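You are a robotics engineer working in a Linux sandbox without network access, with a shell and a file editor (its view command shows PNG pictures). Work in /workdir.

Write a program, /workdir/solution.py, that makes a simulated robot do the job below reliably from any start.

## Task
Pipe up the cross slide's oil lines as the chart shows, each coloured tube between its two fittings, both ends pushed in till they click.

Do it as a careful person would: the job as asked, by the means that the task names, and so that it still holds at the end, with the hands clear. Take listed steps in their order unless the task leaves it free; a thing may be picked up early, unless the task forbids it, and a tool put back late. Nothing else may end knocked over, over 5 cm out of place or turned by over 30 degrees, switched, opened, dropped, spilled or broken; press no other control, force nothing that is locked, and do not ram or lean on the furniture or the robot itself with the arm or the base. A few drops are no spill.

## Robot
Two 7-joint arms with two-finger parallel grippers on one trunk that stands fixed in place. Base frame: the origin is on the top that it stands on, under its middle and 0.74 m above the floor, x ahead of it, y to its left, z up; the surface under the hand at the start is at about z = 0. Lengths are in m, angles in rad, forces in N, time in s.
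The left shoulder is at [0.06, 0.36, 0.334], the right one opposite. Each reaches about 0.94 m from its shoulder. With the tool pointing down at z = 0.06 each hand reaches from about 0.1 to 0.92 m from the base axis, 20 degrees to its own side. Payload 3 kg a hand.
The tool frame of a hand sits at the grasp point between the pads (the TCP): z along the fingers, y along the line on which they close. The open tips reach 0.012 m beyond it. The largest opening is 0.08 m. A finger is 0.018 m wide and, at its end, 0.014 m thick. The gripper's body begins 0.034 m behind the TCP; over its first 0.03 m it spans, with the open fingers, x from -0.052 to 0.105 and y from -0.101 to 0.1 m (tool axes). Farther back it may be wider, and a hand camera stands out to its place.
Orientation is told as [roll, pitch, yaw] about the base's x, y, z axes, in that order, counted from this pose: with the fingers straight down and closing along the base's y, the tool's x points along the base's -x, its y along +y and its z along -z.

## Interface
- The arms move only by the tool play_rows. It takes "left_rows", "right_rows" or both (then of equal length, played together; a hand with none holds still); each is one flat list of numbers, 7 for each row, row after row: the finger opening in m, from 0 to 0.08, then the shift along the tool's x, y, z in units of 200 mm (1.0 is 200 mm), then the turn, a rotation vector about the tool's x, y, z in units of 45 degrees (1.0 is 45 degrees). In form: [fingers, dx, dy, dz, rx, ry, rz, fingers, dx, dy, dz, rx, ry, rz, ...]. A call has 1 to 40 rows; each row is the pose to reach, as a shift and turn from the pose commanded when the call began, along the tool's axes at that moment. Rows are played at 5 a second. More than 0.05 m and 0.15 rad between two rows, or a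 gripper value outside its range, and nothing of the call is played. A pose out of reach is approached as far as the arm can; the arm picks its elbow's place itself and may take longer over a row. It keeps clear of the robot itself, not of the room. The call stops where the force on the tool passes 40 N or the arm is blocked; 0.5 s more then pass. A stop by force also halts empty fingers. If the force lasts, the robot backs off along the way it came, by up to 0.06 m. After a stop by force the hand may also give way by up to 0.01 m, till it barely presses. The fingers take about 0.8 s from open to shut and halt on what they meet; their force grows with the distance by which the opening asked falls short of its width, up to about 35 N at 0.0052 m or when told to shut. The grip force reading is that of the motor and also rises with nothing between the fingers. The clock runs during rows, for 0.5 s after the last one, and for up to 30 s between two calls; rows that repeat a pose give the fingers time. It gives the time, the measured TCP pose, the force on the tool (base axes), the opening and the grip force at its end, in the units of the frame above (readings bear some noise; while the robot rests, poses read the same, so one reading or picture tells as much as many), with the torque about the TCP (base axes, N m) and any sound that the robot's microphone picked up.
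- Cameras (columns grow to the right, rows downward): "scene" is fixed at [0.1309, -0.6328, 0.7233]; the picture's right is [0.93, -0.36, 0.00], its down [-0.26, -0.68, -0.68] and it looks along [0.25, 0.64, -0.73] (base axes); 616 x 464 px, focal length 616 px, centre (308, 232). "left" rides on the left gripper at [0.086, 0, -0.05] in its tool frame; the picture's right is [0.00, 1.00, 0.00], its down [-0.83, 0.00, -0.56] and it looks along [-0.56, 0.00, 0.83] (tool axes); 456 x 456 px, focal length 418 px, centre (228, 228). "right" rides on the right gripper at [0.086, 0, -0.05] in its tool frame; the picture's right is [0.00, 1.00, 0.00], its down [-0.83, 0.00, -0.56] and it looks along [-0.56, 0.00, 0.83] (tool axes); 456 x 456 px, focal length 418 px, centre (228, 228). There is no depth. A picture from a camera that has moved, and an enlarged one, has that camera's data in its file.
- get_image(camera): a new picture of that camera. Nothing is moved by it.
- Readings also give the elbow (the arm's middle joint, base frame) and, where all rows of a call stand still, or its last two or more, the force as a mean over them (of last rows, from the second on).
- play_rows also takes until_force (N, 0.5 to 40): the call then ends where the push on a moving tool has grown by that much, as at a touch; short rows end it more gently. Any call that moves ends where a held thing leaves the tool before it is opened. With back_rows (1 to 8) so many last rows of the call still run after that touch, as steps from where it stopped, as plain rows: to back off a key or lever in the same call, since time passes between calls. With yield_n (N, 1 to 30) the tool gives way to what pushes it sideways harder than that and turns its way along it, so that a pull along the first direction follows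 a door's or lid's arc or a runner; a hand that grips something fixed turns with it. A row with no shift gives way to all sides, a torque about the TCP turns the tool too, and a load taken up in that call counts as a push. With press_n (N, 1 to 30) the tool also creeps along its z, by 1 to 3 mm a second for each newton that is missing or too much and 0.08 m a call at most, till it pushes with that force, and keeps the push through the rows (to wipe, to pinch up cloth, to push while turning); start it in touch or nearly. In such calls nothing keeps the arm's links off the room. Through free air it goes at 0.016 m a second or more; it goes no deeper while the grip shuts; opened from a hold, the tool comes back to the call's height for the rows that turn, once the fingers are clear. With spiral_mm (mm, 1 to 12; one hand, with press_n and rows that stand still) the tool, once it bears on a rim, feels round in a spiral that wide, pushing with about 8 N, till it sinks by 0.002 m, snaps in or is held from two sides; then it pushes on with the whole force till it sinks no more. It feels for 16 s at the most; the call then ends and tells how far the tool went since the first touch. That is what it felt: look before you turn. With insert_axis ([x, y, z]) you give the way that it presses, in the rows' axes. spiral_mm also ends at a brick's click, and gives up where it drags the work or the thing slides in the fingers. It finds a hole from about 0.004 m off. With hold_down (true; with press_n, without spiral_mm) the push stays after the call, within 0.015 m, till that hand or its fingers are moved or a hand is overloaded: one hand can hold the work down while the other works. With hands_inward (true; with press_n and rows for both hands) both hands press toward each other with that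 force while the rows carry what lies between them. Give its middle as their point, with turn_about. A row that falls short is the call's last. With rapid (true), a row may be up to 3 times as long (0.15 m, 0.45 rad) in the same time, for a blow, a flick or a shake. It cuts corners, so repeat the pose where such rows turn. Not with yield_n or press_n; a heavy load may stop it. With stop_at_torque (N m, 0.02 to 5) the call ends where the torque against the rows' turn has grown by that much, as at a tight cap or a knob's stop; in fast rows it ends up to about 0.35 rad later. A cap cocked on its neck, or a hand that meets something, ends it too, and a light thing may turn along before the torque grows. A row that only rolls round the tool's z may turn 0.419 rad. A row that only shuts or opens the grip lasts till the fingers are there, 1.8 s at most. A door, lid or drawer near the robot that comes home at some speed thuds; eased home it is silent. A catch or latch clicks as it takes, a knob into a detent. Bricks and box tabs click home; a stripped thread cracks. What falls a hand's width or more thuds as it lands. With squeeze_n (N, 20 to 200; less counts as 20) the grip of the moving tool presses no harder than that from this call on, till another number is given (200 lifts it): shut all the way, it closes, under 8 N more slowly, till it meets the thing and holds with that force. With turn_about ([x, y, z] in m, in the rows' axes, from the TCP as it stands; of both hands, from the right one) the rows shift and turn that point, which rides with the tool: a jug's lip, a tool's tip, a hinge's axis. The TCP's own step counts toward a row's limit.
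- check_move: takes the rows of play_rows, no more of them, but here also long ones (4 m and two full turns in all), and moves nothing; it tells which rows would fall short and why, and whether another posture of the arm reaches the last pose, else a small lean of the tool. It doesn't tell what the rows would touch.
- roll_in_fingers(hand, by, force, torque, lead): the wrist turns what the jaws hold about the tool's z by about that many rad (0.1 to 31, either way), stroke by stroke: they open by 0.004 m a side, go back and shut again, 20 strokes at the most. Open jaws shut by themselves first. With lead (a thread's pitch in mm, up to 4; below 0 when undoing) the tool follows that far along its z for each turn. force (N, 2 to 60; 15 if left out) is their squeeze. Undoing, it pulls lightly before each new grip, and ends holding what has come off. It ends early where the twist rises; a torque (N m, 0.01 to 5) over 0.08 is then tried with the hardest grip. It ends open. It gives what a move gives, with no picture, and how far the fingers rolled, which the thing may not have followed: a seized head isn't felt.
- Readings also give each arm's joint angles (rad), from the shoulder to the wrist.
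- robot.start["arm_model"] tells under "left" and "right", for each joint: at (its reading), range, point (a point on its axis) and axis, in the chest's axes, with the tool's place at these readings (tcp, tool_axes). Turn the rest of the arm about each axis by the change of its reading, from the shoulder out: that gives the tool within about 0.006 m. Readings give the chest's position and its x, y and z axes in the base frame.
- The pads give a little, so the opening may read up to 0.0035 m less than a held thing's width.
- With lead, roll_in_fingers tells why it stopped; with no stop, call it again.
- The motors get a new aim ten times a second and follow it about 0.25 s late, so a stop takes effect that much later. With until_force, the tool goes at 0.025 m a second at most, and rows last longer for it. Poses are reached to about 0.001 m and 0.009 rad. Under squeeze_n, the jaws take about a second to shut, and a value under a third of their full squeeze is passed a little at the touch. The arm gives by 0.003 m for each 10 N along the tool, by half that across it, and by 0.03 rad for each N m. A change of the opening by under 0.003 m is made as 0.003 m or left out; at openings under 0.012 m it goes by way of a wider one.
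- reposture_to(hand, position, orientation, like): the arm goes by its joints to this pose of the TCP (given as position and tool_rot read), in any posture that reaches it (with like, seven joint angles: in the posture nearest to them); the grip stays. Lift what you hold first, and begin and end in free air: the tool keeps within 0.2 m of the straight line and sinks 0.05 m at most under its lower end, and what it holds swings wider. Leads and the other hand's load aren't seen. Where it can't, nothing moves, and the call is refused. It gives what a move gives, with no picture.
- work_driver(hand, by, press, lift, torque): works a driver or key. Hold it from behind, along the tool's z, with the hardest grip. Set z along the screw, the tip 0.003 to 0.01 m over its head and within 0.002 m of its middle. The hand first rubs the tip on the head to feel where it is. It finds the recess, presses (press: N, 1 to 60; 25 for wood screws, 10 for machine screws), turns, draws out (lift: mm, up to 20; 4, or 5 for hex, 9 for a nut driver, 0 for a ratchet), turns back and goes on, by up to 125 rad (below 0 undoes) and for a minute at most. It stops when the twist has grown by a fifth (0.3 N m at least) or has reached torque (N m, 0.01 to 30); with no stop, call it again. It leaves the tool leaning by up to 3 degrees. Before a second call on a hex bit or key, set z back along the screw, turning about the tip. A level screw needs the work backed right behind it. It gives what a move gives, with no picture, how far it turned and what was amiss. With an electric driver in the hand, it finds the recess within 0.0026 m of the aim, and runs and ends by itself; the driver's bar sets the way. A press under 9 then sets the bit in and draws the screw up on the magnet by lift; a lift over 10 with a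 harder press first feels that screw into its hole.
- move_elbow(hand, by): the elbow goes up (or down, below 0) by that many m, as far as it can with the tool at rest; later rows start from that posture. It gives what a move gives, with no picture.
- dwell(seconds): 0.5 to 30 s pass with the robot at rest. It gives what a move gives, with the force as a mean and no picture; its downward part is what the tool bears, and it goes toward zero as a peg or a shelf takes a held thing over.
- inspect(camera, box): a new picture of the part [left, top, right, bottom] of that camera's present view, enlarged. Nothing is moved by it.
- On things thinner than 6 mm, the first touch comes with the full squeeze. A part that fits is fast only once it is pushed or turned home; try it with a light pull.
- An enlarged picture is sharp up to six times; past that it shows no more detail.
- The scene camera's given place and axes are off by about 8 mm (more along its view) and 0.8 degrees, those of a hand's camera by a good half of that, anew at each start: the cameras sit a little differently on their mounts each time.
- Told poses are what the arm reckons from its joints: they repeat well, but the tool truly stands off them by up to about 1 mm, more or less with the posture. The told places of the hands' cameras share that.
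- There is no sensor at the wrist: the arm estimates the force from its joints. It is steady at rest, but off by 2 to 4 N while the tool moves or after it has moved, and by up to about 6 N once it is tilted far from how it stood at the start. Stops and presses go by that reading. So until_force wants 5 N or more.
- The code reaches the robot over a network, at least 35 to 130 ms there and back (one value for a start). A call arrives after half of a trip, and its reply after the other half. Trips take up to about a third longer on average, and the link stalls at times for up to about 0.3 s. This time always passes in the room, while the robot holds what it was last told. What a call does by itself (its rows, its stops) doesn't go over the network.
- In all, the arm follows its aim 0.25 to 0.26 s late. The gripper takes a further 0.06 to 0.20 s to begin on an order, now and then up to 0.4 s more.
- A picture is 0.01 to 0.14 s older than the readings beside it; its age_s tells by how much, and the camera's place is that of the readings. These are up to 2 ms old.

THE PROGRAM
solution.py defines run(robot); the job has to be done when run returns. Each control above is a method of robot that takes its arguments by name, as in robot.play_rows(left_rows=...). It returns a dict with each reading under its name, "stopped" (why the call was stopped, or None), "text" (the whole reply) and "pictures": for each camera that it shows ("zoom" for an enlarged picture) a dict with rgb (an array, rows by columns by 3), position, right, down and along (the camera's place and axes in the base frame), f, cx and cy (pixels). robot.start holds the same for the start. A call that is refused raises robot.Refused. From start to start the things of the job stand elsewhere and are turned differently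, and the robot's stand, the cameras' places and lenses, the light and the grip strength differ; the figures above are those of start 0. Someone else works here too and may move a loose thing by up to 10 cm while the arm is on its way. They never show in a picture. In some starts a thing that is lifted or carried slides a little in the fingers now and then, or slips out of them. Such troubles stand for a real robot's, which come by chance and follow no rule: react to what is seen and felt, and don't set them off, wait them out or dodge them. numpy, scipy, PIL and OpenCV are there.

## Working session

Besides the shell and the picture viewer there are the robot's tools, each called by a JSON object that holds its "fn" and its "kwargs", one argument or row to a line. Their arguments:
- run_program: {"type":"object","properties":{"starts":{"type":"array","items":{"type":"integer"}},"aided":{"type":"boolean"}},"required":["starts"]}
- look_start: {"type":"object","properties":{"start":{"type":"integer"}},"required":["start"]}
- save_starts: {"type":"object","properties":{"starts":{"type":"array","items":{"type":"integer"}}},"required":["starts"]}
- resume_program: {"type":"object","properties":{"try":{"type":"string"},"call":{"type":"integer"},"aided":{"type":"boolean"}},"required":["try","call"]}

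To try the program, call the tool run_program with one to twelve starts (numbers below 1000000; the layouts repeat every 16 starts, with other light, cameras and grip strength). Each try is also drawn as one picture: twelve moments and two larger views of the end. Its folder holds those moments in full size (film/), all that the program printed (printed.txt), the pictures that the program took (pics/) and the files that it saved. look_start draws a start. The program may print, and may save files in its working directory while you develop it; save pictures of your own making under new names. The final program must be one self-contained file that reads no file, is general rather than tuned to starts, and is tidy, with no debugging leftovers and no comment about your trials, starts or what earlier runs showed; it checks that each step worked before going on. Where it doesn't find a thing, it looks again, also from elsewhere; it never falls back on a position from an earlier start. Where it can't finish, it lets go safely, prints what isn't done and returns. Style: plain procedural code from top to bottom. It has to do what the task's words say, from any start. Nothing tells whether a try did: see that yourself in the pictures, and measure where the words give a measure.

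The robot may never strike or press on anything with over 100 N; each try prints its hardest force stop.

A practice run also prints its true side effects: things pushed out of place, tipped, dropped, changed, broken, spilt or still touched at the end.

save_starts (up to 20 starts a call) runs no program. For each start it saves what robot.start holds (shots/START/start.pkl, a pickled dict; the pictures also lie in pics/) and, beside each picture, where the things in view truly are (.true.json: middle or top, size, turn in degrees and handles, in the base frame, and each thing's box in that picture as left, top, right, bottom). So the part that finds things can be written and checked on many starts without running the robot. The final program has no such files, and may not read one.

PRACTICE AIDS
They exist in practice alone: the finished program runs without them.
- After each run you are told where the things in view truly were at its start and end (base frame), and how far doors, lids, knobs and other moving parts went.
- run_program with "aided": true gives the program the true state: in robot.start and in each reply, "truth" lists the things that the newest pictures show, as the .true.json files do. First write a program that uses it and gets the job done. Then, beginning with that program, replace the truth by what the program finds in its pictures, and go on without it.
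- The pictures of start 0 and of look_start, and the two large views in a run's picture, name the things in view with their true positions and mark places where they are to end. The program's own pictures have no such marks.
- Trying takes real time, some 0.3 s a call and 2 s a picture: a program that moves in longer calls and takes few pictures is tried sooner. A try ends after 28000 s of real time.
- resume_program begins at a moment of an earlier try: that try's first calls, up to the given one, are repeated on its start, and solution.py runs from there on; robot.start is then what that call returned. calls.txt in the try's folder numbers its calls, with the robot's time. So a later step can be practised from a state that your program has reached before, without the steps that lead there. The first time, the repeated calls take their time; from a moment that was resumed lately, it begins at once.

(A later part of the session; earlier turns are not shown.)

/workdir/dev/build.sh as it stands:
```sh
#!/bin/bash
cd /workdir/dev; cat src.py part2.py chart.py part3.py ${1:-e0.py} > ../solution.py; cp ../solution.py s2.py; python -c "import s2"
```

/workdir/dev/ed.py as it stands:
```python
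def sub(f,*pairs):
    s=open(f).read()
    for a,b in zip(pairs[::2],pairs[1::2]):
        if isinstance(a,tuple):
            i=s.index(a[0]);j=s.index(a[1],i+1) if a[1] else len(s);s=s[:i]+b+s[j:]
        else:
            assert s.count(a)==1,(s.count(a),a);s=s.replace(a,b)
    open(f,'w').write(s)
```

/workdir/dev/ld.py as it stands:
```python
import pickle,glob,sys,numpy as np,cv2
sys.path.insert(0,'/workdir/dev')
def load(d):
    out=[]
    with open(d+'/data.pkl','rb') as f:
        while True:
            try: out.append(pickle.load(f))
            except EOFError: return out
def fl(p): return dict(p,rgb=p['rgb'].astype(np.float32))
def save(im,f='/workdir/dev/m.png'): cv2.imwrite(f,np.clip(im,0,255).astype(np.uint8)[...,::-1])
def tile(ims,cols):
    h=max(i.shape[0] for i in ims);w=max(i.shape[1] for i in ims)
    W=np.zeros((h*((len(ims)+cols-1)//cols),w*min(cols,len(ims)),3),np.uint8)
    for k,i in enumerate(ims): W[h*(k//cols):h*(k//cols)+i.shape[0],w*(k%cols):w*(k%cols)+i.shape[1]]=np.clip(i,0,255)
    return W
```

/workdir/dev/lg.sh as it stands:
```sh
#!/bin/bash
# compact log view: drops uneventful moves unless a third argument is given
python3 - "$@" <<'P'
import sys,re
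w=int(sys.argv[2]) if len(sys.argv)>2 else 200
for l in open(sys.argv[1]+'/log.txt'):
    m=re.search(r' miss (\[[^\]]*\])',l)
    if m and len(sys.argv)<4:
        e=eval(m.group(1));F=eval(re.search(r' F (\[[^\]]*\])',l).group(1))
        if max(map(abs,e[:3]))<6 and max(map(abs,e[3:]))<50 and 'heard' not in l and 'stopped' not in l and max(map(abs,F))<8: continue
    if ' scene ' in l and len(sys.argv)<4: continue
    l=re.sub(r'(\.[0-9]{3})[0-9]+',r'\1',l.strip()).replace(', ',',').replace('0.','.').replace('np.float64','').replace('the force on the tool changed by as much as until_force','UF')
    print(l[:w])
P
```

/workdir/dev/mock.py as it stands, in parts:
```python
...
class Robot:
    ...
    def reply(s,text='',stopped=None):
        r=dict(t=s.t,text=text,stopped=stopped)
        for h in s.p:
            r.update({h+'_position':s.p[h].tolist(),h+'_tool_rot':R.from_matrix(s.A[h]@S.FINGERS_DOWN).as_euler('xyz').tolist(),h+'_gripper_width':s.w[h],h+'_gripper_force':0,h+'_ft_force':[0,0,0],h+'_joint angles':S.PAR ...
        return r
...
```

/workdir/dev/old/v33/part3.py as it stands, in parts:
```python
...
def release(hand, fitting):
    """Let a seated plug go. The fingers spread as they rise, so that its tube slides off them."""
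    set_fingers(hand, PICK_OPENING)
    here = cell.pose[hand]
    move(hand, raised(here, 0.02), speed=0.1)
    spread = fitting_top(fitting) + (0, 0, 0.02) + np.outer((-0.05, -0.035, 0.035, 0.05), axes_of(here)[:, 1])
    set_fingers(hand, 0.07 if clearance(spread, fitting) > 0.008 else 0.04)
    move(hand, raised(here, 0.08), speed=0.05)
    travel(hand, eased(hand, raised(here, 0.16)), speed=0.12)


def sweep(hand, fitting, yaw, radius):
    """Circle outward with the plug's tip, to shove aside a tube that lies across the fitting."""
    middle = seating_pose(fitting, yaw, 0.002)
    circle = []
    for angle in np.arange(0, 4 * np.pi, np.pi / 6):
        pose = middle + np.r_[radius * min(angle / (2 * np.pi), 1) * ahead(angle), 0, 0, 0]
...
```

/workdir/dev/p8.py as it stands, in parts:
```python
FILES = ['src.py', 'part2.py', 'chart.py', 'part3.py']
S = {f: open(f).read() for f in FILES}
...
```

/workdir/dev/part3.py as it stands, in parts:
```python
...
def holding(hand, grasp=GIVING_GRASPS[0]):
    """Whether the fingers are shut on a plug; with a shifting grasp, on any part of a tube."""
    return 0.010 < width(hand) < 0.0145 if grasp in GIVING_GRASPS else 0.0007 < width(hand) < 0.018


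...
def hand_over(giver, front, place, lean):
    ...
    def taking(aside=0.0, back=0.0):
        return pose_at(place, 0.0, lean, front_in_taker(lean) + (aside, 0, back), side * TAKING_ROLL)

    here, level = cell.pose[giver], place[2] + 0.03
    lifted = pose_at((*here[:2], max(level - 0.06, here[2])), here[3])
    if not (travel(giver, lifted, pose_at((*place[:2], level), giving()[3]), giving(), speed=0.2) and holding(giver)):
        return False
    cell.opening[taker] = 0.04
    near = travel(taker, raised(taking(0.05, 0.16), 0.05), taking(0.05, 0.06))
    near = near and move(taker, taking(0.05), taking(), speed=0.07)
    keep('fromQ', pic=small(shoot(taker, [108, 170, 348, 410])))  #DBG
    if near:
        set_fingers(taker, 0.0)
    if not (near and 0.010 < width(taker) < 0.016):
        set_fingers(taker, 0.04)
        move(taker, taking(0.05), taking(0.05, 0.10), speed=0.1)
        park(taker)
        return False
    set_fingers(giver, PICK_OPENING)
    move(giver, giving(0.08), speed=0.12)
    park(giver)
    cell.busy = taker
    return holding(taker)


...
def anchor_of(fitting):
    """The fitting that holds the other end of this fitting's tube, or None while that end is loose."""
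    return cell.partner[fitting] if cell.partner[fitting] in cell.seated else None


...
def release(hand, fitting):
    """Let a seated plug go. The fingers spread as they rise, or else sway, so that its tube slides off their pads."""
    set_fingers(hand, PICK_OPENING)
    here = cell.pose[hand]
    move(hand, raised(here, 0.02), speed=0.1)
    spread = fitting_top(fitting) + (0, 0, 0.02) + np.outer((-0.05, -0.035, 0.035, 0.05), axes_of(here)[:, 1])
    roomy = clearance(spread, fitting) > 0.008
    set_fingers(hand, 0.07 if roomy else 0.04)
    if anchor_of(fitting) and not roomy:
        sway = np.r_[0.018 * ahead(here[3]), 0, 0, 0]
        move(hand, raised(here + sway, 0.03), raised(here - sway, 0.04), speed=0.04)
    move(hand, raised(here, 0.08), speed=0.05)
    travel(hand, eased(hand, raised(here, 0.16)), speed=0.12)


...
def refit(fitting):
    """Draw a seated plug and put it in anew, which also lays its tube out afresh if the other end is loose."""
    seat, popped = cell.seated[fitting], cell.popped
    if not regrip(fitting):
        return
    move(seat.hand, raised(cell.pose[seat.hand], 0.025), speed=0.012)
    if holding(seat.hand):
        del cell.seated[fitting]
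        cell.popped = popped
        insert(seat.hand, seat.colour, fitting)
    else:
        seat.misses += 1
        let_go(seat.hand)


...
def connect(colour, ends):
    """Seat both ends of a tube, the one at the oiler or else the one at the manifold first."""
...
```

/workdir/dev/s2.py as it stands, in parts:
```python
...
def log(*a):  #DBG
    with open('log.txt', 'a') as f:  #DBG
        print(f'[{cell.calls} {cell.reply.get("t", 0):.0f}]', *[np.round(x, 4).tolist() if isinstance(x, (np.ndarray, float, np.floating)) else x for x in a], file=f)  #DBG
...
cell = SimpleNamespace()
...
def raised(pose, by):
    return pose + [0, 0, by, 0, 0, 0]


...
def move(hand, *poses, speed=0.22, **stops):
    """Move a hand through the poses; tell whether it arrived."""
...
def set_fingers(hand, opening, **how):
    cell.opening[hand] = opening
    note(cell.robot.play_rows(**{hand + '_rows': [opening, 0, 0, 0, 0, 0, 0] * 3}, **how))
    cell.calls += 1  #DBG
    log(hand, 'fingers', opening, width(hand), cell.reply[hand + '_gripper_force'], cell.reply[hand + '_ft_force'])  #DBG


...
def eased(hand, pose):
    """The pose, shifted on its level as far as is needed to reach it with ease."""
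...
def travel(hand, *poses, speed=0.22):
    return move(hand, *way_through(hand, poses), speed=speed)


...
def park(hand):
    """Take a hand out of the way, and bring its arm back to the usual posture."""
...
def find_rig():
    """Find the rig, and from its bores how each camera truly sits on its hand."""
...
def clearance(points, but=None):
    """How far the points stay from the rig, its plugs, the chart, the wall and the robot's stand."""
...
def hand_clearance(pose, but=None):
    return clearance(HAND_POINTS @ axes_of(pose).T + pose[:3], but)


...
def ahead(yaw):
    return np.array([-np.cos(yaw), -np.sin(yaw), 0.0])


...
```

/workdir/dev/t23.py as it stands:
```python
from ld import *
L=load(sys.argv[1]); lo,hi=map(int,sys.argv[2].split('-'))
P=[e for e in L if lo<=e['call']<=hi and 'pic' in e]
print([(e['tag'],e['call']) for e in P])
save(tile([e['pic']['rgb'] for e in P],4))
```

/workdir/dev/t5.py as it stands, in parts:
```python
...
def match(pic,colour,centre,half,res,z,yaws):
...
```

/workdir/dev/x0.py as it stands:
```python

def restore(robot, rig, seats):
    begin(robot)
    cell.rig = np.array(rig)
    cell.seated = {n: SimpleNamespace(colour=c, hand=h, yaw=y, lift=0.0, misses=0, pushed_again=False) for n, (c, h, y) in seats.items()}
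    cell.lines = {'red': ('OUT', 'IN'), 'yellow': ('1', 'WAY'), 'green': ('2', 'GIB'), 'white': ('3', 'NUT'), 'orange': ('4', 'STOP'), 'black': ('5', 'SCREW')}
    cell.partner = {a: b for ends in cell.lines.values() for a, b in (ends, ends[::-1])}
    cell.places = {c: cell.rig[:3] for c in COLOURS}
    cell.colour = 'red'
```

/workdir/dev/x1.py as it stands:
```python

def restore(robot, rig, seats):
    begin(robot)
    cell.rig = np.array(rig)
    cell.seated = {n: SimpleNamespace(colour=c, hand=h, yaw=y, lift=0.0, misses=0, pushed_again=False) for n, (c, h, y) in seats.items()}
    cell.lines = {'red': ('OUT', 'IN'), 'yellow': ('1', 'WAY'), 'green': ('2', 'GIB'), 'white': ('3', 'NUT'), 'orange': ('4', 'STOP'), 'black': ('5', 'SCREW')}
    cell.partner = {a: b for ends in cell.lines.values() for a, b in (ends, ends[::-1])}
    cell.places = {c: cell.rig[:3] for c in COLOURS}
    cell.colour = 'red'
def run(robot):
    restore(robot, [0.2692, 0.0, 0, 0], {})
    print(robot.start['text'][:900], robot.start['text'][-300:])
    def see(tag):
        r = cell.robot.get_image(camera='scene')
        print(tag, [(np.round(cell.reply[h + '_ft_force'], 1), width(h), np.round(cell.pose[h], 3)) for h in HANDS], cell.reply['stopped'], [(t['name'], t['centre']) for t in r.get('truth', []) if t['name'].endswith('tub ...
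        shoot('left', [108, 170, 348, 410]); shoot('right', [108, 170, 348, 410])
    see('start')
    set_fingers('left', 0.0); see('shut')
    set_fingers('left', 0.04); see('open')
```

View /workdir/dev/m.png

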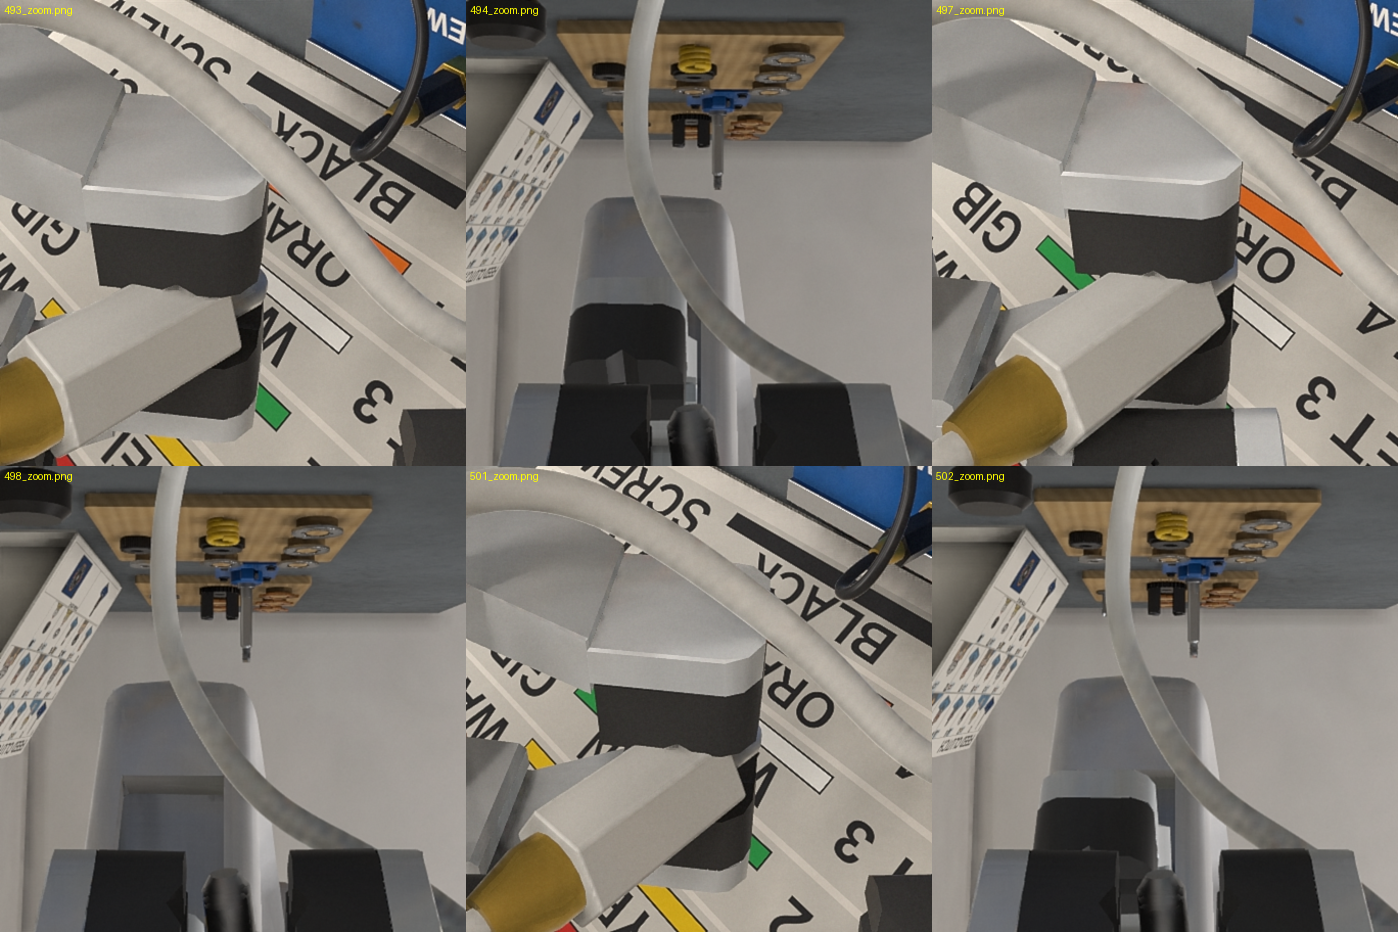

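```bash
cd /workdir/runs; python3 - <<'E'
import re,glob,numpy as np
rows=[]
for f in sorted(glob.glob('03[0-3]_*/log.txt')+glob.glob('028_*/log.txt')):
    L=open(f).read().split('\n')
    for i,l in enumerate(L):
        m=re.match(r'\[(\d+) \d+\] (left|right) fingers 0.0 ([\d.]+) ',l)
        if m and i>1 and re.search(r'\] '+m[2]+r' to ',L[i-1]) and ' w 0.04' in L[i-1] or (m and ' w 0.039' in L[i-1]):
            F=np.array(eval(re.search(r' F (\[[^\]]*\])',L[i-1])[1])); F0=np.array(eval(re.search(r' F (\[[^\]]*\])',L[i-2])[1]))
            F2=np.array(eval(l[l.rindex('['):]))
            rows.append((np.linalg.norm(F-F0),float(m[3]),np.linalg.norm(F2-F0),f,m[1]))
rows.sort(reverse=True)
print(len(rows)); 
for r in rows[:15]: print('%.1f %.4f %.1f'%r[:3],*r[3:])
print(np.percentile([r[0] for r in rows],[50,90,99]))
rows.sort(key=lambda r:-r[2])
for r in rows[:15]: print('%.1f %.4f %.1f'%r[:3],*r[3:])
print([r for r in rows if not 0.01<r[1]<0.016])
E
grep -h -E 'passed|40 N|blocked' 03[0-3]_*/log.txt | cut -c1-260 | head -20
```

```text
765
21.0 0.0000 18.7 028_start41/log.txt 454
18.1 0.0000 17.9 030_start57/log.txt 291
16.9 0.0070 18.8 028_start35/log.txt 196
14.0 0.0118 11.2 028_start41/log.txt 260
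12.8 0.0112 10.5 028_start47/log.txt 307
12.2 0.0130 7.9 030_start49/log.txt 244
11.1 0.0000 15.4 028_start32/log.txt 536
11.0 0.0096 11.7 030_start57/log.txt 659
10.1 0.0126 8.8 032_start91/log.txt 599
5.4 0.0114 5.3 032_start65/log.txt 179
5.2 0.0126 10.0 030_start53/log.txt 461
5.1 0.0129 5.4 030_start57/log.txt 531
4.9 0.0113 3.9 031_start68/log.txt 422
4.8 0.0129 1.8 028_start36/log.txt 195
4.6 0.0112 3.3 032_start65/log.txt 355
[ 1.83847763  3.21961642 10.40212942]
16.9 0.0070 18.8 028_start35/log.txt 196
21.0 0.0000 18.7 028_start41/log.txt 454
18.1 0.0000 17.9 030_start57/log.txt 291
11.1 0.0000 15.4 028_start32/log.txt 536
11.0 0.0096 11.7 030_start57/log.txt 659
14.0 0.0118 11.2 028_start41/log.txt 260
12.8 0.0112 10.5 028_start47/log.txt 307
2.6 0.0126 10.2 032_start80/log.txt 385
5.2 0.0126 10.0 030_start53/log.txt 461
1.2 0.0178 10.0 031_start64/log.txt 461
1.3 0.0131 9.3 033_start92/log.txt 420
3.8 0.0129 8.9 028_start33/log.txt 239
10.1 0.0126 8.8 032_start91/log.txt 599
1.5 0.0126 8.6 033_start104/log.txt 485
1.7 0.0127 8.5 031_start71/log.txt 874
[(np.float64(16.881054469434073), 0.007, np.float64(18.806381895516214), '028_start35/log.txt', '196'), (np.float64(20.97665368928038), 0.0, np.float64(18.749399990399695), '028_start41/log.txt', '454'), (np.float64(18.062945496236214), 0.0, np.float64(17.924564150907546), '030_start57/log.txt', '291'), (np.float64(11.132834320154057), 0.0, np.float64(15.44700618242901), '028_start32/log.txt', '536'), (np.float64(11.00272693471941), 0.0096, np.float64(11.739250401963492), '030_start57/log.txt', '659'), (np.float64(1.1789826122551597), 0.0178, np.float64(10.004498987955369), '031_start64/log.txt', '461'), (np.float64(0.6164414002968979), 0.0176, np.float64(6.441273166075168), '028_start32/log.txt', '329'), (np.float64(1.9390719429665317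), 0.0181, np.float64(6.357672530100933), '031_start64/log.txt', '511'), (np.float64(1.57797338380595), 0.0179, np.float64(6.264982043070834), '030_start62/log.txt', '300'), (np.float64(2.3259406699226015), 0.0179, np.float64(5.86770824087224), '031_start77/log.txt', '212'), (np.float64(1.0488088481701519), 0.0179, np.float64(5.7870545184921145), '031_start77/log.txt', '238'), (np.float64(1.374772708486752), 0.0199, np.float64(5.453439281774393), '030_start63/log.txt', '460'), (np.float64(2.5787593916455256), 0.0179, np.float64(4.424929377967517), '030_start62/log.txt', '325'), (np.float64(1.5132745950421556), 0.0179, np.float64(4.3977266854592045), '031_start71/log.txt', '151'), (np.float64(1.1224972160321822), 0.0161, np.float64(1.7944358444926358), '030_start63/log.txt', '491'), (np.float64(1.8138357147217055), 0.0228, np.float64(0.8306623862918074), '031_start73/log.txt', '274')]
[460 1010] PRESS IN -2.8 ['the right : [0.0, -0.0003, -0.0069]', 'heard: snap', 'stops so far: 1, the hardest at 40 N', 'stopped in row 5 (right hand): the force on the tool passed '] [-0.2, 0.3, -0.9] 0.011
[462 1012] right to [0.3199, 0.2499, 0.0751, 0.005, 0.004] miss [0, -1, 0, 0, 0, 0] q [1.39, 0.71, -0.24, 1.75, 0.25, 0.71, 1.0] F [0.9, 0.1, 0.0] w 0.026  ['stops so far: 1, the hardest at 40 N']
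[464 1016] right to [0.3199, 0.2499, 0.1351, 0.005, 0.004] miss [0, 0, 0, 0, 0, 0] q [1.4, 0.6, -0.26, 1.76, 0.21, 0.8, 1.03] F [0.2, -1.4, -0.3] w 0.0401  ['stops so far: 1, the hardest at 40 N']
[465 1018] right to [0.3199, 0.2499, 0.2151, 0.005, 0.004] miss [-1, 0, 0, 0, 0, 0] q [1.41, 0.48, -0.28, 1.73, 0.16, 0.95, 1.06] F [0.7, 0.0, -1.6] w 0.0401  ['stops so far: 1, the hardest at 40 N']
[467 1024] right to [0.4, -0.58, 0.38, 0.0, 0.5985] miss [0, 0, -1, -1, 1, 4] q [1.0, -0.49, -1.25, 2.02, -0.52, 1.92, -0.08] F [0.9, -0.3, 1.0] w 0.08  ['stops so far: 1, the hardest at 40 N']
[469 1028] left to [0.4211, 0.5783, 0.3602, 0.0, 0.5985] miss [0, 0, 0, 3, 4, -2] q [-0.21, -0.05, -0.21, 2.03, -0.24, 1.72, -0.38] F [-1.7, -0.2, 2.9] w 0.0796  ['stops so far: 1, the hardest at 40 N']
[471 1030] left to [0.4208, 0.5792, 0.1562, 0.0, 0.5985] miss [0, 1, 0, -5, -1, 2] q [-0.23, 0.22, -0.22, 2.26, -0.22, 1.22, -0.32] F [-0.2, -1.3, 2.1] w 0.0796  ['stops so far: 1, the hardest at 40 N']
[473 1034] left to [0.3672, 0.5742, 0.156, 0.4538, 0.0] miss [0, 0, 0, 5, 2, 0] q [-0.37, -0.17, -0.26, 2.8, -0.09, 0.51, -0.09] F [-0.1, -0.7, 0.0] w 0.026  ['stops so far: 1, the hardest at 40 N']
[475 1036] left to [0.3672, 0.5742, 0.0294, 0.4538, 0.0] miss [0, 1, 0, -5, -5, 0] q [-0.46, 0.3, -0.08, 2.75, 0.3, 0.09, -0.38] F [-0.5, -0.5, 2.0] w 0.026  ['stops so far: 1, the hardest at 40 N']
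[476 1038] left to [0.3672, 0.5742, 0.0134, 0.4538, 0.0] miss [0, 0, 0, 0, 0, 0] q [-0.49, 0.36, -0.04, 2.73, 0.31, 0.05, -0.39] F [-0.4, 0.2, 2.2] w 0.026  ['stops so far: 1, the hardest at 40 N']
[478 1042] left to [0.3672, 0.5742, 0.1234, 0.4538, 0.0] miss [0, 0, 0, 1, 2, -2] q [-0.3, -0.06, -0.32, 2.81, -0.04, 0.39, -0.12] F [-0.6, -1.7, -1.2] w 0.0123  ['stops so far: 1, the hardest at 40 N']
[479 1049] left to [0.2894, 0.0068, 0.484, -1.5708, -0.8203] miss [2, 0, 0, 0, 0, 3] q [0.71, -0.77, 0.11, 2.59, 0.86, 0.85, -1.2] F [0.7, -0.8, 2.3] w 0.0123  ['stops so far: 1, the hardest at 40 N']
[480 1053] right to [0.3394, -0.0628, 0.5327, 0.0, 0.0] miss [-1, 0, 2, 1, 2, 3] q [0.04, -0.83, 0.32, 2.44, 1.11, 1.35, 0.11] F [2.1, -1.2, 0.7] w 0.0401  ['stops so far: 1, the hardest at 40 N']
[481 1055] right to [0.2894, -0.0169, 0.4941, 0.0, 0.0] miss [0, 0, 0, 0, 0, 3] q [0.11, -0.93, 0.46, 2.57, 1.23, 1.23, 0.15] F [1.8, -2.9, -0.7] w 0.0401  ['stops so far: 1, the hardest at 40 N']
[485 1060] left to [0.2894, 0.0871, 0.5151, -1.5708, -0.8203] miss [-1, 0, -1, 0, -2, 1] q [0.64, -0.96, -0.02, 2.62, 0.73, 1.06, -1.18] F [0.1, -1.2, 2.4] w 0.0262  ['stops so far: 1, the hardest at 40 N']
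[486 1065] left to [0.4, 0.58, 0.38, 0.0, 0.5985] miss [-1, 0, -2, 0, 3, -7] q [-0.33, -0.12, -0.11, 2.06, -0.25, 1.75, -0.41] F [-1.0, -1.2, 1.6] w 0.0796  ['stops so far: 1, the hardest at 40 N']
[487 1069] right to [0.1832, -0.1094, 0.336, 1.0, 0.0] miss [0, -1, 0, -7, 5, -2] q [0.37, -1.11, 0.62, 2.78, 0.55, 1.42, -0.42] F [2.8, -1.2, 1.7] w 0.011  ['stops so far: 1, the hardest at 40 N']
[489 1074] right to [0.3193, 0.1296, 0.156, 1.0, 0.0] miss [-2, 1, 0, 4, -4, 2] q [-1.05, -0.52, 2.12, 2.17, 0.65, 0.79, -0.35] F [0.8, -0.8, 0.1] w 0.011  ['stops so far: 1, the hardest at 40 N']
[491 1075] right to [0.3193, 0.1296, 0.166, 1.0, 0.0] miss [0, 0, 0, 4, -2, 2] q [-1.03, -0.5, 2.09, 2.17, 0.62, 0.8, -0.34] F [0.2, 0.6, -0.9] w 0.011  ['stops so far: 1, the hardest at 40 N']
[492 1077] right to [0.3193, 0.1296, 0.073, 1.0, 0.0] miss [0, 0, 0, 2, 2, -7] q [-1.19, -0.69, 2.3, 2.14, 0.83, 0.68, -0.47] F [-0.7, -2.1, 2.5] w 0.011  ['stops so far: 1, the hardest at 40 N']
```

```bash
cd /workdir/dev; cat > p9.py <<'E'
from ed import sub
sub('part3.py',
'''    near = near and move(taker, taking(0.05), taking(), speed=0.07)
''',
'''    near = near and move(taker, taking(0.05), taking(0.03), speed=0.07)
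    near = near and move(taker, taking(), speed=0.025, until_force=8)
''',
'''        move(taker, taking(0.05), taking(0.05, 0.10), speed=0.1)
''',
'''        move(taker, taking(0.05), taking(0.05, 0.10), speed=0.04)
''',
'''    """Let a seated plug go. The fingers spread as they rise, or else sway, so that its tube slides off their pads."""
''',
'''    """Let a seated plug go. Where a tube catches on a finger as the hand rises, it sinks and rises farther aside."""
''',
'''    roomy = clearance(spread, fitting) > 0.008
    set_fingers(hand, 0.07 if roomy else 0.04)
    if anchor_of(fitting) and not roomy:
        sway = np.r_[0.018 * ahead(here[3]), 0, 0, 0]
        move(hand, raised(here + sway, 0.03), raised(here - sway, 0.04), speed=0.04)
    move(hand, raised(here, 0.08), speed=0.05)
    travel(hand, eased(hand, raised(here, 0.16)), speed=0.12)
''',
'''    set_fingers(hand, 0.07 if clearance(spread, fitting) > 0.008 else 0.04)
    lows = [raised(here, 0.028) + np.r_[aside * ahead(here[3]), 0, 0, 0] for aside in (-0.018, 0.018, -0.028, 0.028)]
    for low in [cell.pose[hand]] + [low for low in lows if hand_clearance(low, fitting) > 0.003]:
        if cell.reply['stopped']:
            move(hand, raised(cell.pose[hand], low[2] - cell.pose[hand][2]), low, speed=0.04)
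        move(hand, raised(low, 0.055), eased(hand, raised(low, 0.10)), speed=0.015, until_force=5)
        if not cell.reply['stopped']:
            break
    travel(hand, eased(hand, raised(here, 0.16)), speed=0.12)
''',
'''    if holding(seat.hand):
        del cell.seated[fitting]
''',
'''    if holding(seat.hand) or 'heard: pop' in cell.reply['text']:
        del cell.seated[fitting]
''')
E
python3 p9.py; grep -n -A22 '^def release' part3.py; grep -n -A18 '^def refit' part3.py
```

```text
406:def release(hand, fitting):
407-    """Let a seated plug go. Where a tube catches on a finger as the hand rises, it sinks and rises farther aside."""
408-    set_fingers(hand, PICK_OPENING)
409-    here = cell.pose[hand]
410-    move(hand, raised(here, 0.02), speed=0.1)
411-    spread = fitting_top(fitting) + (0, 0, 0.02) + np.outer((-0.05, -0.035, 0.035, 0.05), axes_of(here)[:, 1])
412-    set_fingers(hand, 0.07 if clearance(spread, fitting) > 0.008 else 0.04)
413-    lows = [raised(here, 0.028) + np.r_[aside * ahead(here[3]), 0, 0, 0] for aside in (-0.018, 0.018, -0.028, 0.028)]
414-    for low in [cell.pose[hand]] + [low for low in lows if hand_clearance(low, fitting) > 0.003]:
415-        if cell.reply['stopped']:
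416-            move(hand, raised(cell.pose[hand], low[2] - cell.pose[hand][2]), low, speed=0.04)
417-        move(hand, raised(low, 0.055), eased(hand, raised(low, 0.10)), speed=0.015, until_force=5)
418-        if not cell.reply['stopped']:
419-            break
420-    travel(hand, eased(hand, raised(here, 0.16)), speed=0.12)
421-
422-
423-def sweep(hand, fitting, yaw, radius):
424-    """Circle outward with the plug's tip, to shove aside a tube that lies across the fitting."""
425-    middle = seating_pose(fitting, yaw, 0.002)
426-    circle = []
427-    for angle in np.arange(0, 4 * np.pi, np.pi / 6):
428-        pose = middle + np.r_[radius * min(angle / (2 * np.pi), 1) * ahead(angle), 0, 0, 0]
505:def refit(fitting):
506-    """Draw a seated plug and put it in anew, which also lays its tube out afresh if the other end is loose."""
507-    seat, popped = cell.seated[fitting], cell.popped
508-    if not regrip(fitting):
509-        return
510-    move(seat.hand, raised(cell.pose[seat.hand], 0.025), speed=0.012)
511-    if holding(seat.hand) or 'heard: pop' in cell.reply['text']:
512-        del cell.seated[fitting]
513-        cell.popped = popped
514-        insert(seat.hand, seat.colour, fitting)
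515-    else:
516-        seat.misses += 1
517-        let_go(seat.hand)
518-
519-
520-def push_home(fitting):
521-    """Push a plug home that stands too high. If that has not helped, a tube lies under it, and it is fitted anew."""
522-    seat = cell.seated[fitting]
523-    print('home' + fitting, end=' '); log('=====', seat.colour, 'HOME', fitting)  #DBG
```

```bash
cd /workdir/dev; cat > p10.py <<'E'
from ed import sub
sub('part3.py',
'''    lows = [raised(here, 0.028) + np.r_[aside * ahead(here[3]), 0, 0, 0] for aside in (-0.018, 0.018, -0.028, 0.028)]
    for low in [cell.pose[hand]] + [low for low in lows if hand_clearance(low, fitting) > 0.003]:
        if cell.reply['stopped']:
            move(hand, raised(cell.pose[hand], low[2] - cell.pose[hand][2]), low, speed=0.04)
        move(hand, raised(low, 0.055), eased(hand, raised(low, 0.10)), speed=0.015, until_force=5)
        if not cell.reply['stopped']:
            break
''',
'''    for aside in (0.0, -0.018, 0.018, -0.028, 0.028):
        low = raised(here, 0.028) + np.r_[aside * ahead(here[3]), 0, 0, 0]
        if aside and not (hand_clearance(low, fitting) > 0.003 and move(hand, low, speed=0.04)):
            continue
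        if move(hand, raised(low, 0.05), eased(hand, raised(low, 0.09)), speed=0.015, until_force=5):
            break
        print('hook', end=' ')  #DBG
        move(hand, low, speed=0.04)
''')
E
python3 p10.py; cat x0.py > x1.py; cat >> x1.py <<'E'
def run(robot):
    restore(robot, [0.3192, 0.15, 0, 0], {'OUT': ('red', 'left', -0.35), '1': ('yellow', 'left', 0), 'WAY': ('yellow', 'left', 0), '4': ('orange', 'left', 0), 'STOP': ('orange', 'left', 0), '5': ('black', 'left', 0), 'SCREW': ('black', 'left', 0)})
    import json
    cell.busy = 'left'
    cell.places['red'] = np.array([0.387, 0.232, 0.006])
    cell.opening['left'] = 0.08
    park('left')
    find_rig()
    refit('OUT')
    connect('red', ('OUT', 'IN'))
    print(cell.seated.keys())
E
./build.sh x1.py
```

```text
(no output)
```

{"fn": "resume_program", "kwargs": {
  "try": "040_start110",
  "call": 358,
  "aided": true
}}

```text
start 110: the program ran to its end; ended at 1241 s after 218 calls; force stops 0; side effects: none; picture: runs/047_start110/film.png
truly, at the start (base frame, m): red oil tube middle [0.518, -0.14, 0.003]; red tube end middle [0.427, -0.08, 0.006], turned -110.0 degrees; red tube end middle [0.41, -0.127, 0.006], turned -110.0 degrees; yellow oil tube middle [0.365, 0.397, 0.003]; yellow tube end middle [0.255, 0.421, 0.006], turned -88.0 degrees; yellow tube end middle [0.263, 0.369, 0.006], turned -96.0 degrees; green oil tube middle [0.305, -0.276, 0.003]; green tube end middle [0.199, -0.252, 0.006], turned -89.0 degrees; green tube end middle [0.199, -0.302, 0.006], turned -89.0 degrees; white oil tube middle [0.483, 0.606, 0.003]; white tube end middle [0.377, 0.58, 0.006], turned -63.0 degrees; white tube end middle [0.4, 0.535, 0.006], turned -63.0 degrees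; orange oil tube middle [0.439, 0.4, 0.004]; orange tube end middle [0.336, 0.443, 0.007], turned -108.0 degrees; orange tube end middle [0.332, 0.393, 0.006], turned -99.0 degrees; black oil tube middle [0.37, -0.06, 0.003]
truly, at the end (base frame, m): red oil tube middle [0.356, 0.263, 0.054]; red tube end middle [0.427, 0.285, 0.05], turned -38.0 degrees; red tube end middle [0.319, 0.25, 0.044], turned 60.0 degrees; yellow oil tube middle [0.428, 0.208, 0.057]; yellow tube end middle [0.494, 0.137, 0.058], turned 121.0 degrees; yellow tube end middle [0.319, 0.21, 0.044], turned 57.0 degrees; white oil tube middle [0.483, 0.606, 0.003]; white tube end middle [0.377, 0.58, 0.006], turned -62.0 degrees; white tube end middle [0.4, 0.535, 0.006], turned -63.0 degrees; oil line chart middle [0.649, 0.111, 0.133], turned -84.0 degrees
rIN-921 rIN-945 rIN-970 rIN-992 rIN-1014 rIN-1079 rIN-1112 rIN-1166 rIN+1241 dict_keys(['1', 'WAY', '4', 'STOP', '5', 'SCREW', 'OUT', 'IN'])
```

```bash
cd /workdir/dev; ./lg.sh ../runs/047_start110 210 | head -150
```

```text
[17 825] REGRIP OUT .012 18.7 [.8,-1.0,.1] None [-1.0,2.0,3.0,2.0,-46.0,29.0]
[18 827] left fingers .026 .025 .0 [.1,-.5,-2.7]
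[19 828] left fingers .026 .025 .0 [.2,-.5,-2.8]
[21 831] left fingers .07 .069 .1 [.0,-.3,-1.8]
[23 840] ===== red IN
[25 843] see red plug_score []
[27 846] see red plug_score [([.412,.238],-72,.35)]
[29 848] see red plug_score []
[31 852] see red plug_score []
[35 864] REGRIP OUT .013 18.8 [2.5,-.9,1.7] None [.0,-.0,1.0,-.0,3.0,-3.0]
[36 865] left fingers .0 .012 34.9 [1.2,-2.9,1.6]
[37 868] left to [.419,.282,.088,.248,-.347] miss [-1,1,-1,3,1,4] q [-1.78,-.25,2.09,2.97,-.1,-.25,.7] F [-.6,.1,-2.6] w .012  ['heard: pop']
[37 868] spot [.536,.509] -116 [.109,.238,.057,.066,.25,.0,.036]
[47 896] PRESS OUT -2.2 ['the left : [-.001,.001,-.002]'] [-1.0,1.4,5.3] .012
[53 907] PRESS OUT -2.2 ['the left : [.0,-.000,-.007]','heard: snap'] [.6,-.8,.3] .012
[54 909] left fingers .026 .026 .0 [.5,.3,-1.0]
[56 912] left fingers .07 .069 .0 [-.5,-1.1,-2.9]
[59 921] ===== red IN
[61 924] see red plug_score [([.505,.399],-168,.47)]
[61 924] grasp left [-.055,.0,.7,.032,3.49] [.451,.387,.011,-2.232,.0] hind 5.023 room .005 reach .112
[63 927] study [('red',[.505,.401],-162,.64)] [([.427,.285,.05],48.0),([.507,.392,.007],18.0)]
[67 938] left to [.453,.384,.011,-2.127,.0] miss [0,0,4,-2,3,0] q [-.1,.37,.01,2.69,-.1,.08,-2.11] F [-1.1,.2,-.1] w .031 stopped in row 8 (left hand): the force on the tool changed by as much as was asked; the
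[68 940] left fingers .0 .0 27.6 [-1.8,1.0,2.1]
[69 941] left fingers .0 .0 27.8 [-1.8,.9,2.0]
[70 942] left fingers .026 .025 .2 [-1.9,1.5,1.4]
[72 945] ===== red IN
[74 950] see red plug_score [([.5,.392],-180,.54)]
[74 950] grasp left [-.036,.0,2.442,.03,3.561] [.464,.392,.011,-.7,.0] hind 1.953 room .006 reach .125
[76 954] study [('red',[.502,.393],-176,.64)] [([.427,.285,.05],48.0),([.503,.384,.007],3.0)]
[80 962] left to [.466,.390,.011,-.630,.0] miss [0,-1,5,-4,0,-3] q [-.28,.39,.12,2.63,-.35,.13,-.44] F [-1.4,.8,.3] w .029 stopped in row 8 (left hand): the force on the tool changed by as much as was asked; th
[81 964] left fingers .0 .0 2.1 [-.7,.3,-.5]
[82 965] left fingers .0 .0 19.7 [-.7,.5,-.5]
[83 967] left fingers .026 .025 .1 [.1,1.2,.6]
[85 970] ===== red IN
[87 973] see red plug_score [([.504,.383],168,.54)]
[87 973] grasp left [-.055,.0,2.442,.032,3.961] [.450,.394,.011,-.909,.0] hind 6.043 room .015 reach .112
[89 976] study [('red',[.504,.383],172,.63)] [([.427,.285,.05],48.0),([.506,.374,.007],-9.0)]
[94 986] left fingers .0 .0 1.6 [-1.1,.2,-1.1]
[95 988] left fingers .0 .0 2.1 [-1.1,.0,-1.1]
[96 989] left fingers .026 .026 .1 [-1.2,-.4,-1.1]
[98 992] ===== red IN
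[100 996] see red plug_score [([.505,.382],168,.55)]
[100 996] grasp left [-.055,.0,2.792,.025,3.716] [.450,.393,.011,-.559,.0] hind 8.5 room .006 reach .112
[102 999] study [('red',[.504,.383],170,.64)] [([.427,.285,.05],48.0),([.506,.374,.007],-9.0)]
[106 1006] left to [.45,.393,.011,-.524,.0] miss [0,0,4,1,0,-3] q [-.32,.38,.13,2.67,-.46,.1,-.26] F [-.4,.7,2.2] w .025 stopped in row 8 (left hand): the force on the tool changed by as much as was asked; the 
[107 1009] left fingers .0 .0 27.3 [-1.3,-1.7,1.1]
[108 1010] left fingers .0 .0 27.4 [-1.2,-1.7,1.1]
[109 1011] left fingers .026 .025 .0 [-.5,1.0,1.3]
[111 1014] ===== red IN
[113 1017] see red plug_score [([.503,.386],168,.49)]
[115 1020] see red plug_score [([.507,.387],168,.36)]
[117 1023] see red plug_score [([.507,.384],168,.4)]
[119 1027] see red plug_score []
[123 1038] REGRIP OUT .013 2.9 [.0,-.9,-1.6] None [-.0,-.0,-.0,4.0,-2.0,-2.0]
[124 1039] left fingers .0 .012 35.2 [-.2,-.9,-1.6]
[125 1043] left to [.419,.287,.087,-.345,-.351] miss [0,0,-1,2,0,0] q [.31,.17,.06,2.61,2.37,-.02,-2.35] F [.6,-.2,-3.3] w .012  ['heard: pop']
[125 1043] spot [.333,.516] -68 [.041,.069,.051,.059,.25,.0,.006]
[135 1065] PRESS OUT -2.4 ['the left : [-.000,.0,-.006]','heard: snap'] [-.5,-.4,.4] .012
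[136 1066] left fingers .026 .026 .0 [-.6,-.6,-1.3]
[138 1070] left fingers .07 .070 .1 [-1.5,-.2,-1.7]
[141 1079] ===== red IN
[143 1082] see red plug_score []
[145 1084] see red plug_score [([.46,.364],-156,.38)]
[147 1087] see red plug_score [([.462,.37],-156,.36)]
[149 1090] see red plug_score []
[149 1090] grasp left [-.036,.35,3.842,.03,3.736] [.429,.355,.014,1.118,.35] hind 3.5 room .005 reach .073
[151 1094] study [('red',[.455,.367],-156,.69)] [([.427,.285,.05],52.0),([.457,.359,.009],45.0)]
[156 1106] left fingers .0 .0 27.7 [.0,.1,-2.3]
[157 1107] left fingers .0 .0 27.6 [.0,.0,-2.0]
[158 1109] left fingers .026 .025 .0 [-.7,.3,-1.9]
[160 1112] ===== red IN
[162 1116] see red plug_score [([.462,.336],168,.44)]
[164 1118] see red plug_score [([.463,.339],168,.39)]
[166 1121] see red plug_score []
[168 1125] see red plug_score []
[168 1125] grasp left [-.055,.7,.0,.019,3.35] [.409,.350,.015,-3.351,.7] hind 3.5 room .002 reach .011
[170 1130] study [('red',[.461,.336],166,.69)] [([.427,.285,.05],52.0),([.463,.328,.007],-15.0)]
[175 1146] left to [.407,.350,.015,-3.385,.7] miss [1,1,4,2,1,-2] q [1.26,-1.29,-2.22,2.77,-2.85,.65,-1.94] F [1.1,-.8,-.2] w .018 stopped in row 8 (left hand): the force on the tool changed by as much as was a
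[176 1148] left fingers .0 .003 22.4 [1.0,-1.7,.6]
[177 1150] left fingers .0 .003 34.9 [1.0,-1.5,-1.0]
[178 1152] spot [.458,.462] -100 [.136,.108,.065,.03,.18,.0,.002]
[182 1163] left fingers .026 .026 .0 [-.2,1.0,-2.6]
[185 1166] ===== red IN
[186 1170] left to [.501,.462,.360,.0,.598] miss [1,-1,-1,-7,-1,3] q [.83,.15,-1.06,1.87,-.02,1.78,-.26] F [-1.3,.6,-3.5] w .08  ['heard: thud']
[187 1170] see red plug_score [([.477,.423],-156,.47)]
[187 1170] grasp left [.012,.0,.0,.026,.0] [.488,.427,.013,-2.722,.0] hind .156 room .008 reach .055
[189 1173] study [('red',[.477,.423],-150,.64)] [([.427,.286,.05],52.0),([.479,.415,.006],3.0)]
[195 1187] left fingers .0 .012 18.0 [-.7,.1,-2.5]
[196 1189] left fingers .0 .012 35.3 [-.7,.0,-2.6]
[203 1206] right fingers .0 .011 34.9 [1.3,.4,3.8]
[204 1208] left fingers .026 .026 .1 [1.8,-.6,-2.6]
[207 1216] left repostured [-.16,-.13,-.26,2.06,-.27,1.75,-.39] [.399,.580,.379,-.004,.595,.004] None
[212 1228] PRESS IN -4.2 ['the right : [-.000,-.000,-.006]','heard: snap'] [-.1,.0,-4.8] .011
[213 1229] right fingers .026 .026 .1 [.1,1.0,3.0]
[215 1232] right fingers .04 .040 .0 [-.4,.2,-.3]
```

```bash
cd /workdir/dev; python3 t23.py ../runs/047_start110 0-300
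```

```text
[('look', 25), ('look', 27), ('look', 29), ('look', 31), ('hover', 45), ('failed', 48), ('hover', 51), ('look', 61), ('study', 63), ('look', 74), ('study', 76), ('look', 87), ('study', 89), ('look', 100), ('study', 102), ('look', 113), ('look', 115), ('look', 117), ('look', 119), ('hover', 133), ('look', 143), ('look', 145), ('look', 147), ('look', 149), ('study', 151), ('look', 162), ('look', 164), ('look', 166), ('look', 168), ('study', 170), ('look', 187), ('study', 189), ('fromQ', 202), ('hover', 210)]
```

View /workdir/dev/m.png

```text
read_image /workdir/dev/m.png failed: ret.returncode=1, ret.stderr=b'convert: the picture is 1824x4104 pixels; each side may be at most 4096\n'
```

```bash
cd /workdir/dev; ./build.sh && python3 strip.py && python3 mock.py $PWD/final.py 3 2>&1 | tail -3; mkdir -p old/v35; cp src.py part2.py chart.py part3.py final.py old/v35/
```

```text
unused ['run', '_']
undefined set()
1295 lines; 0 over 120; 0 over 130; max 120
All six lines are piped up.
24 [921, 13308.212697675159]
```

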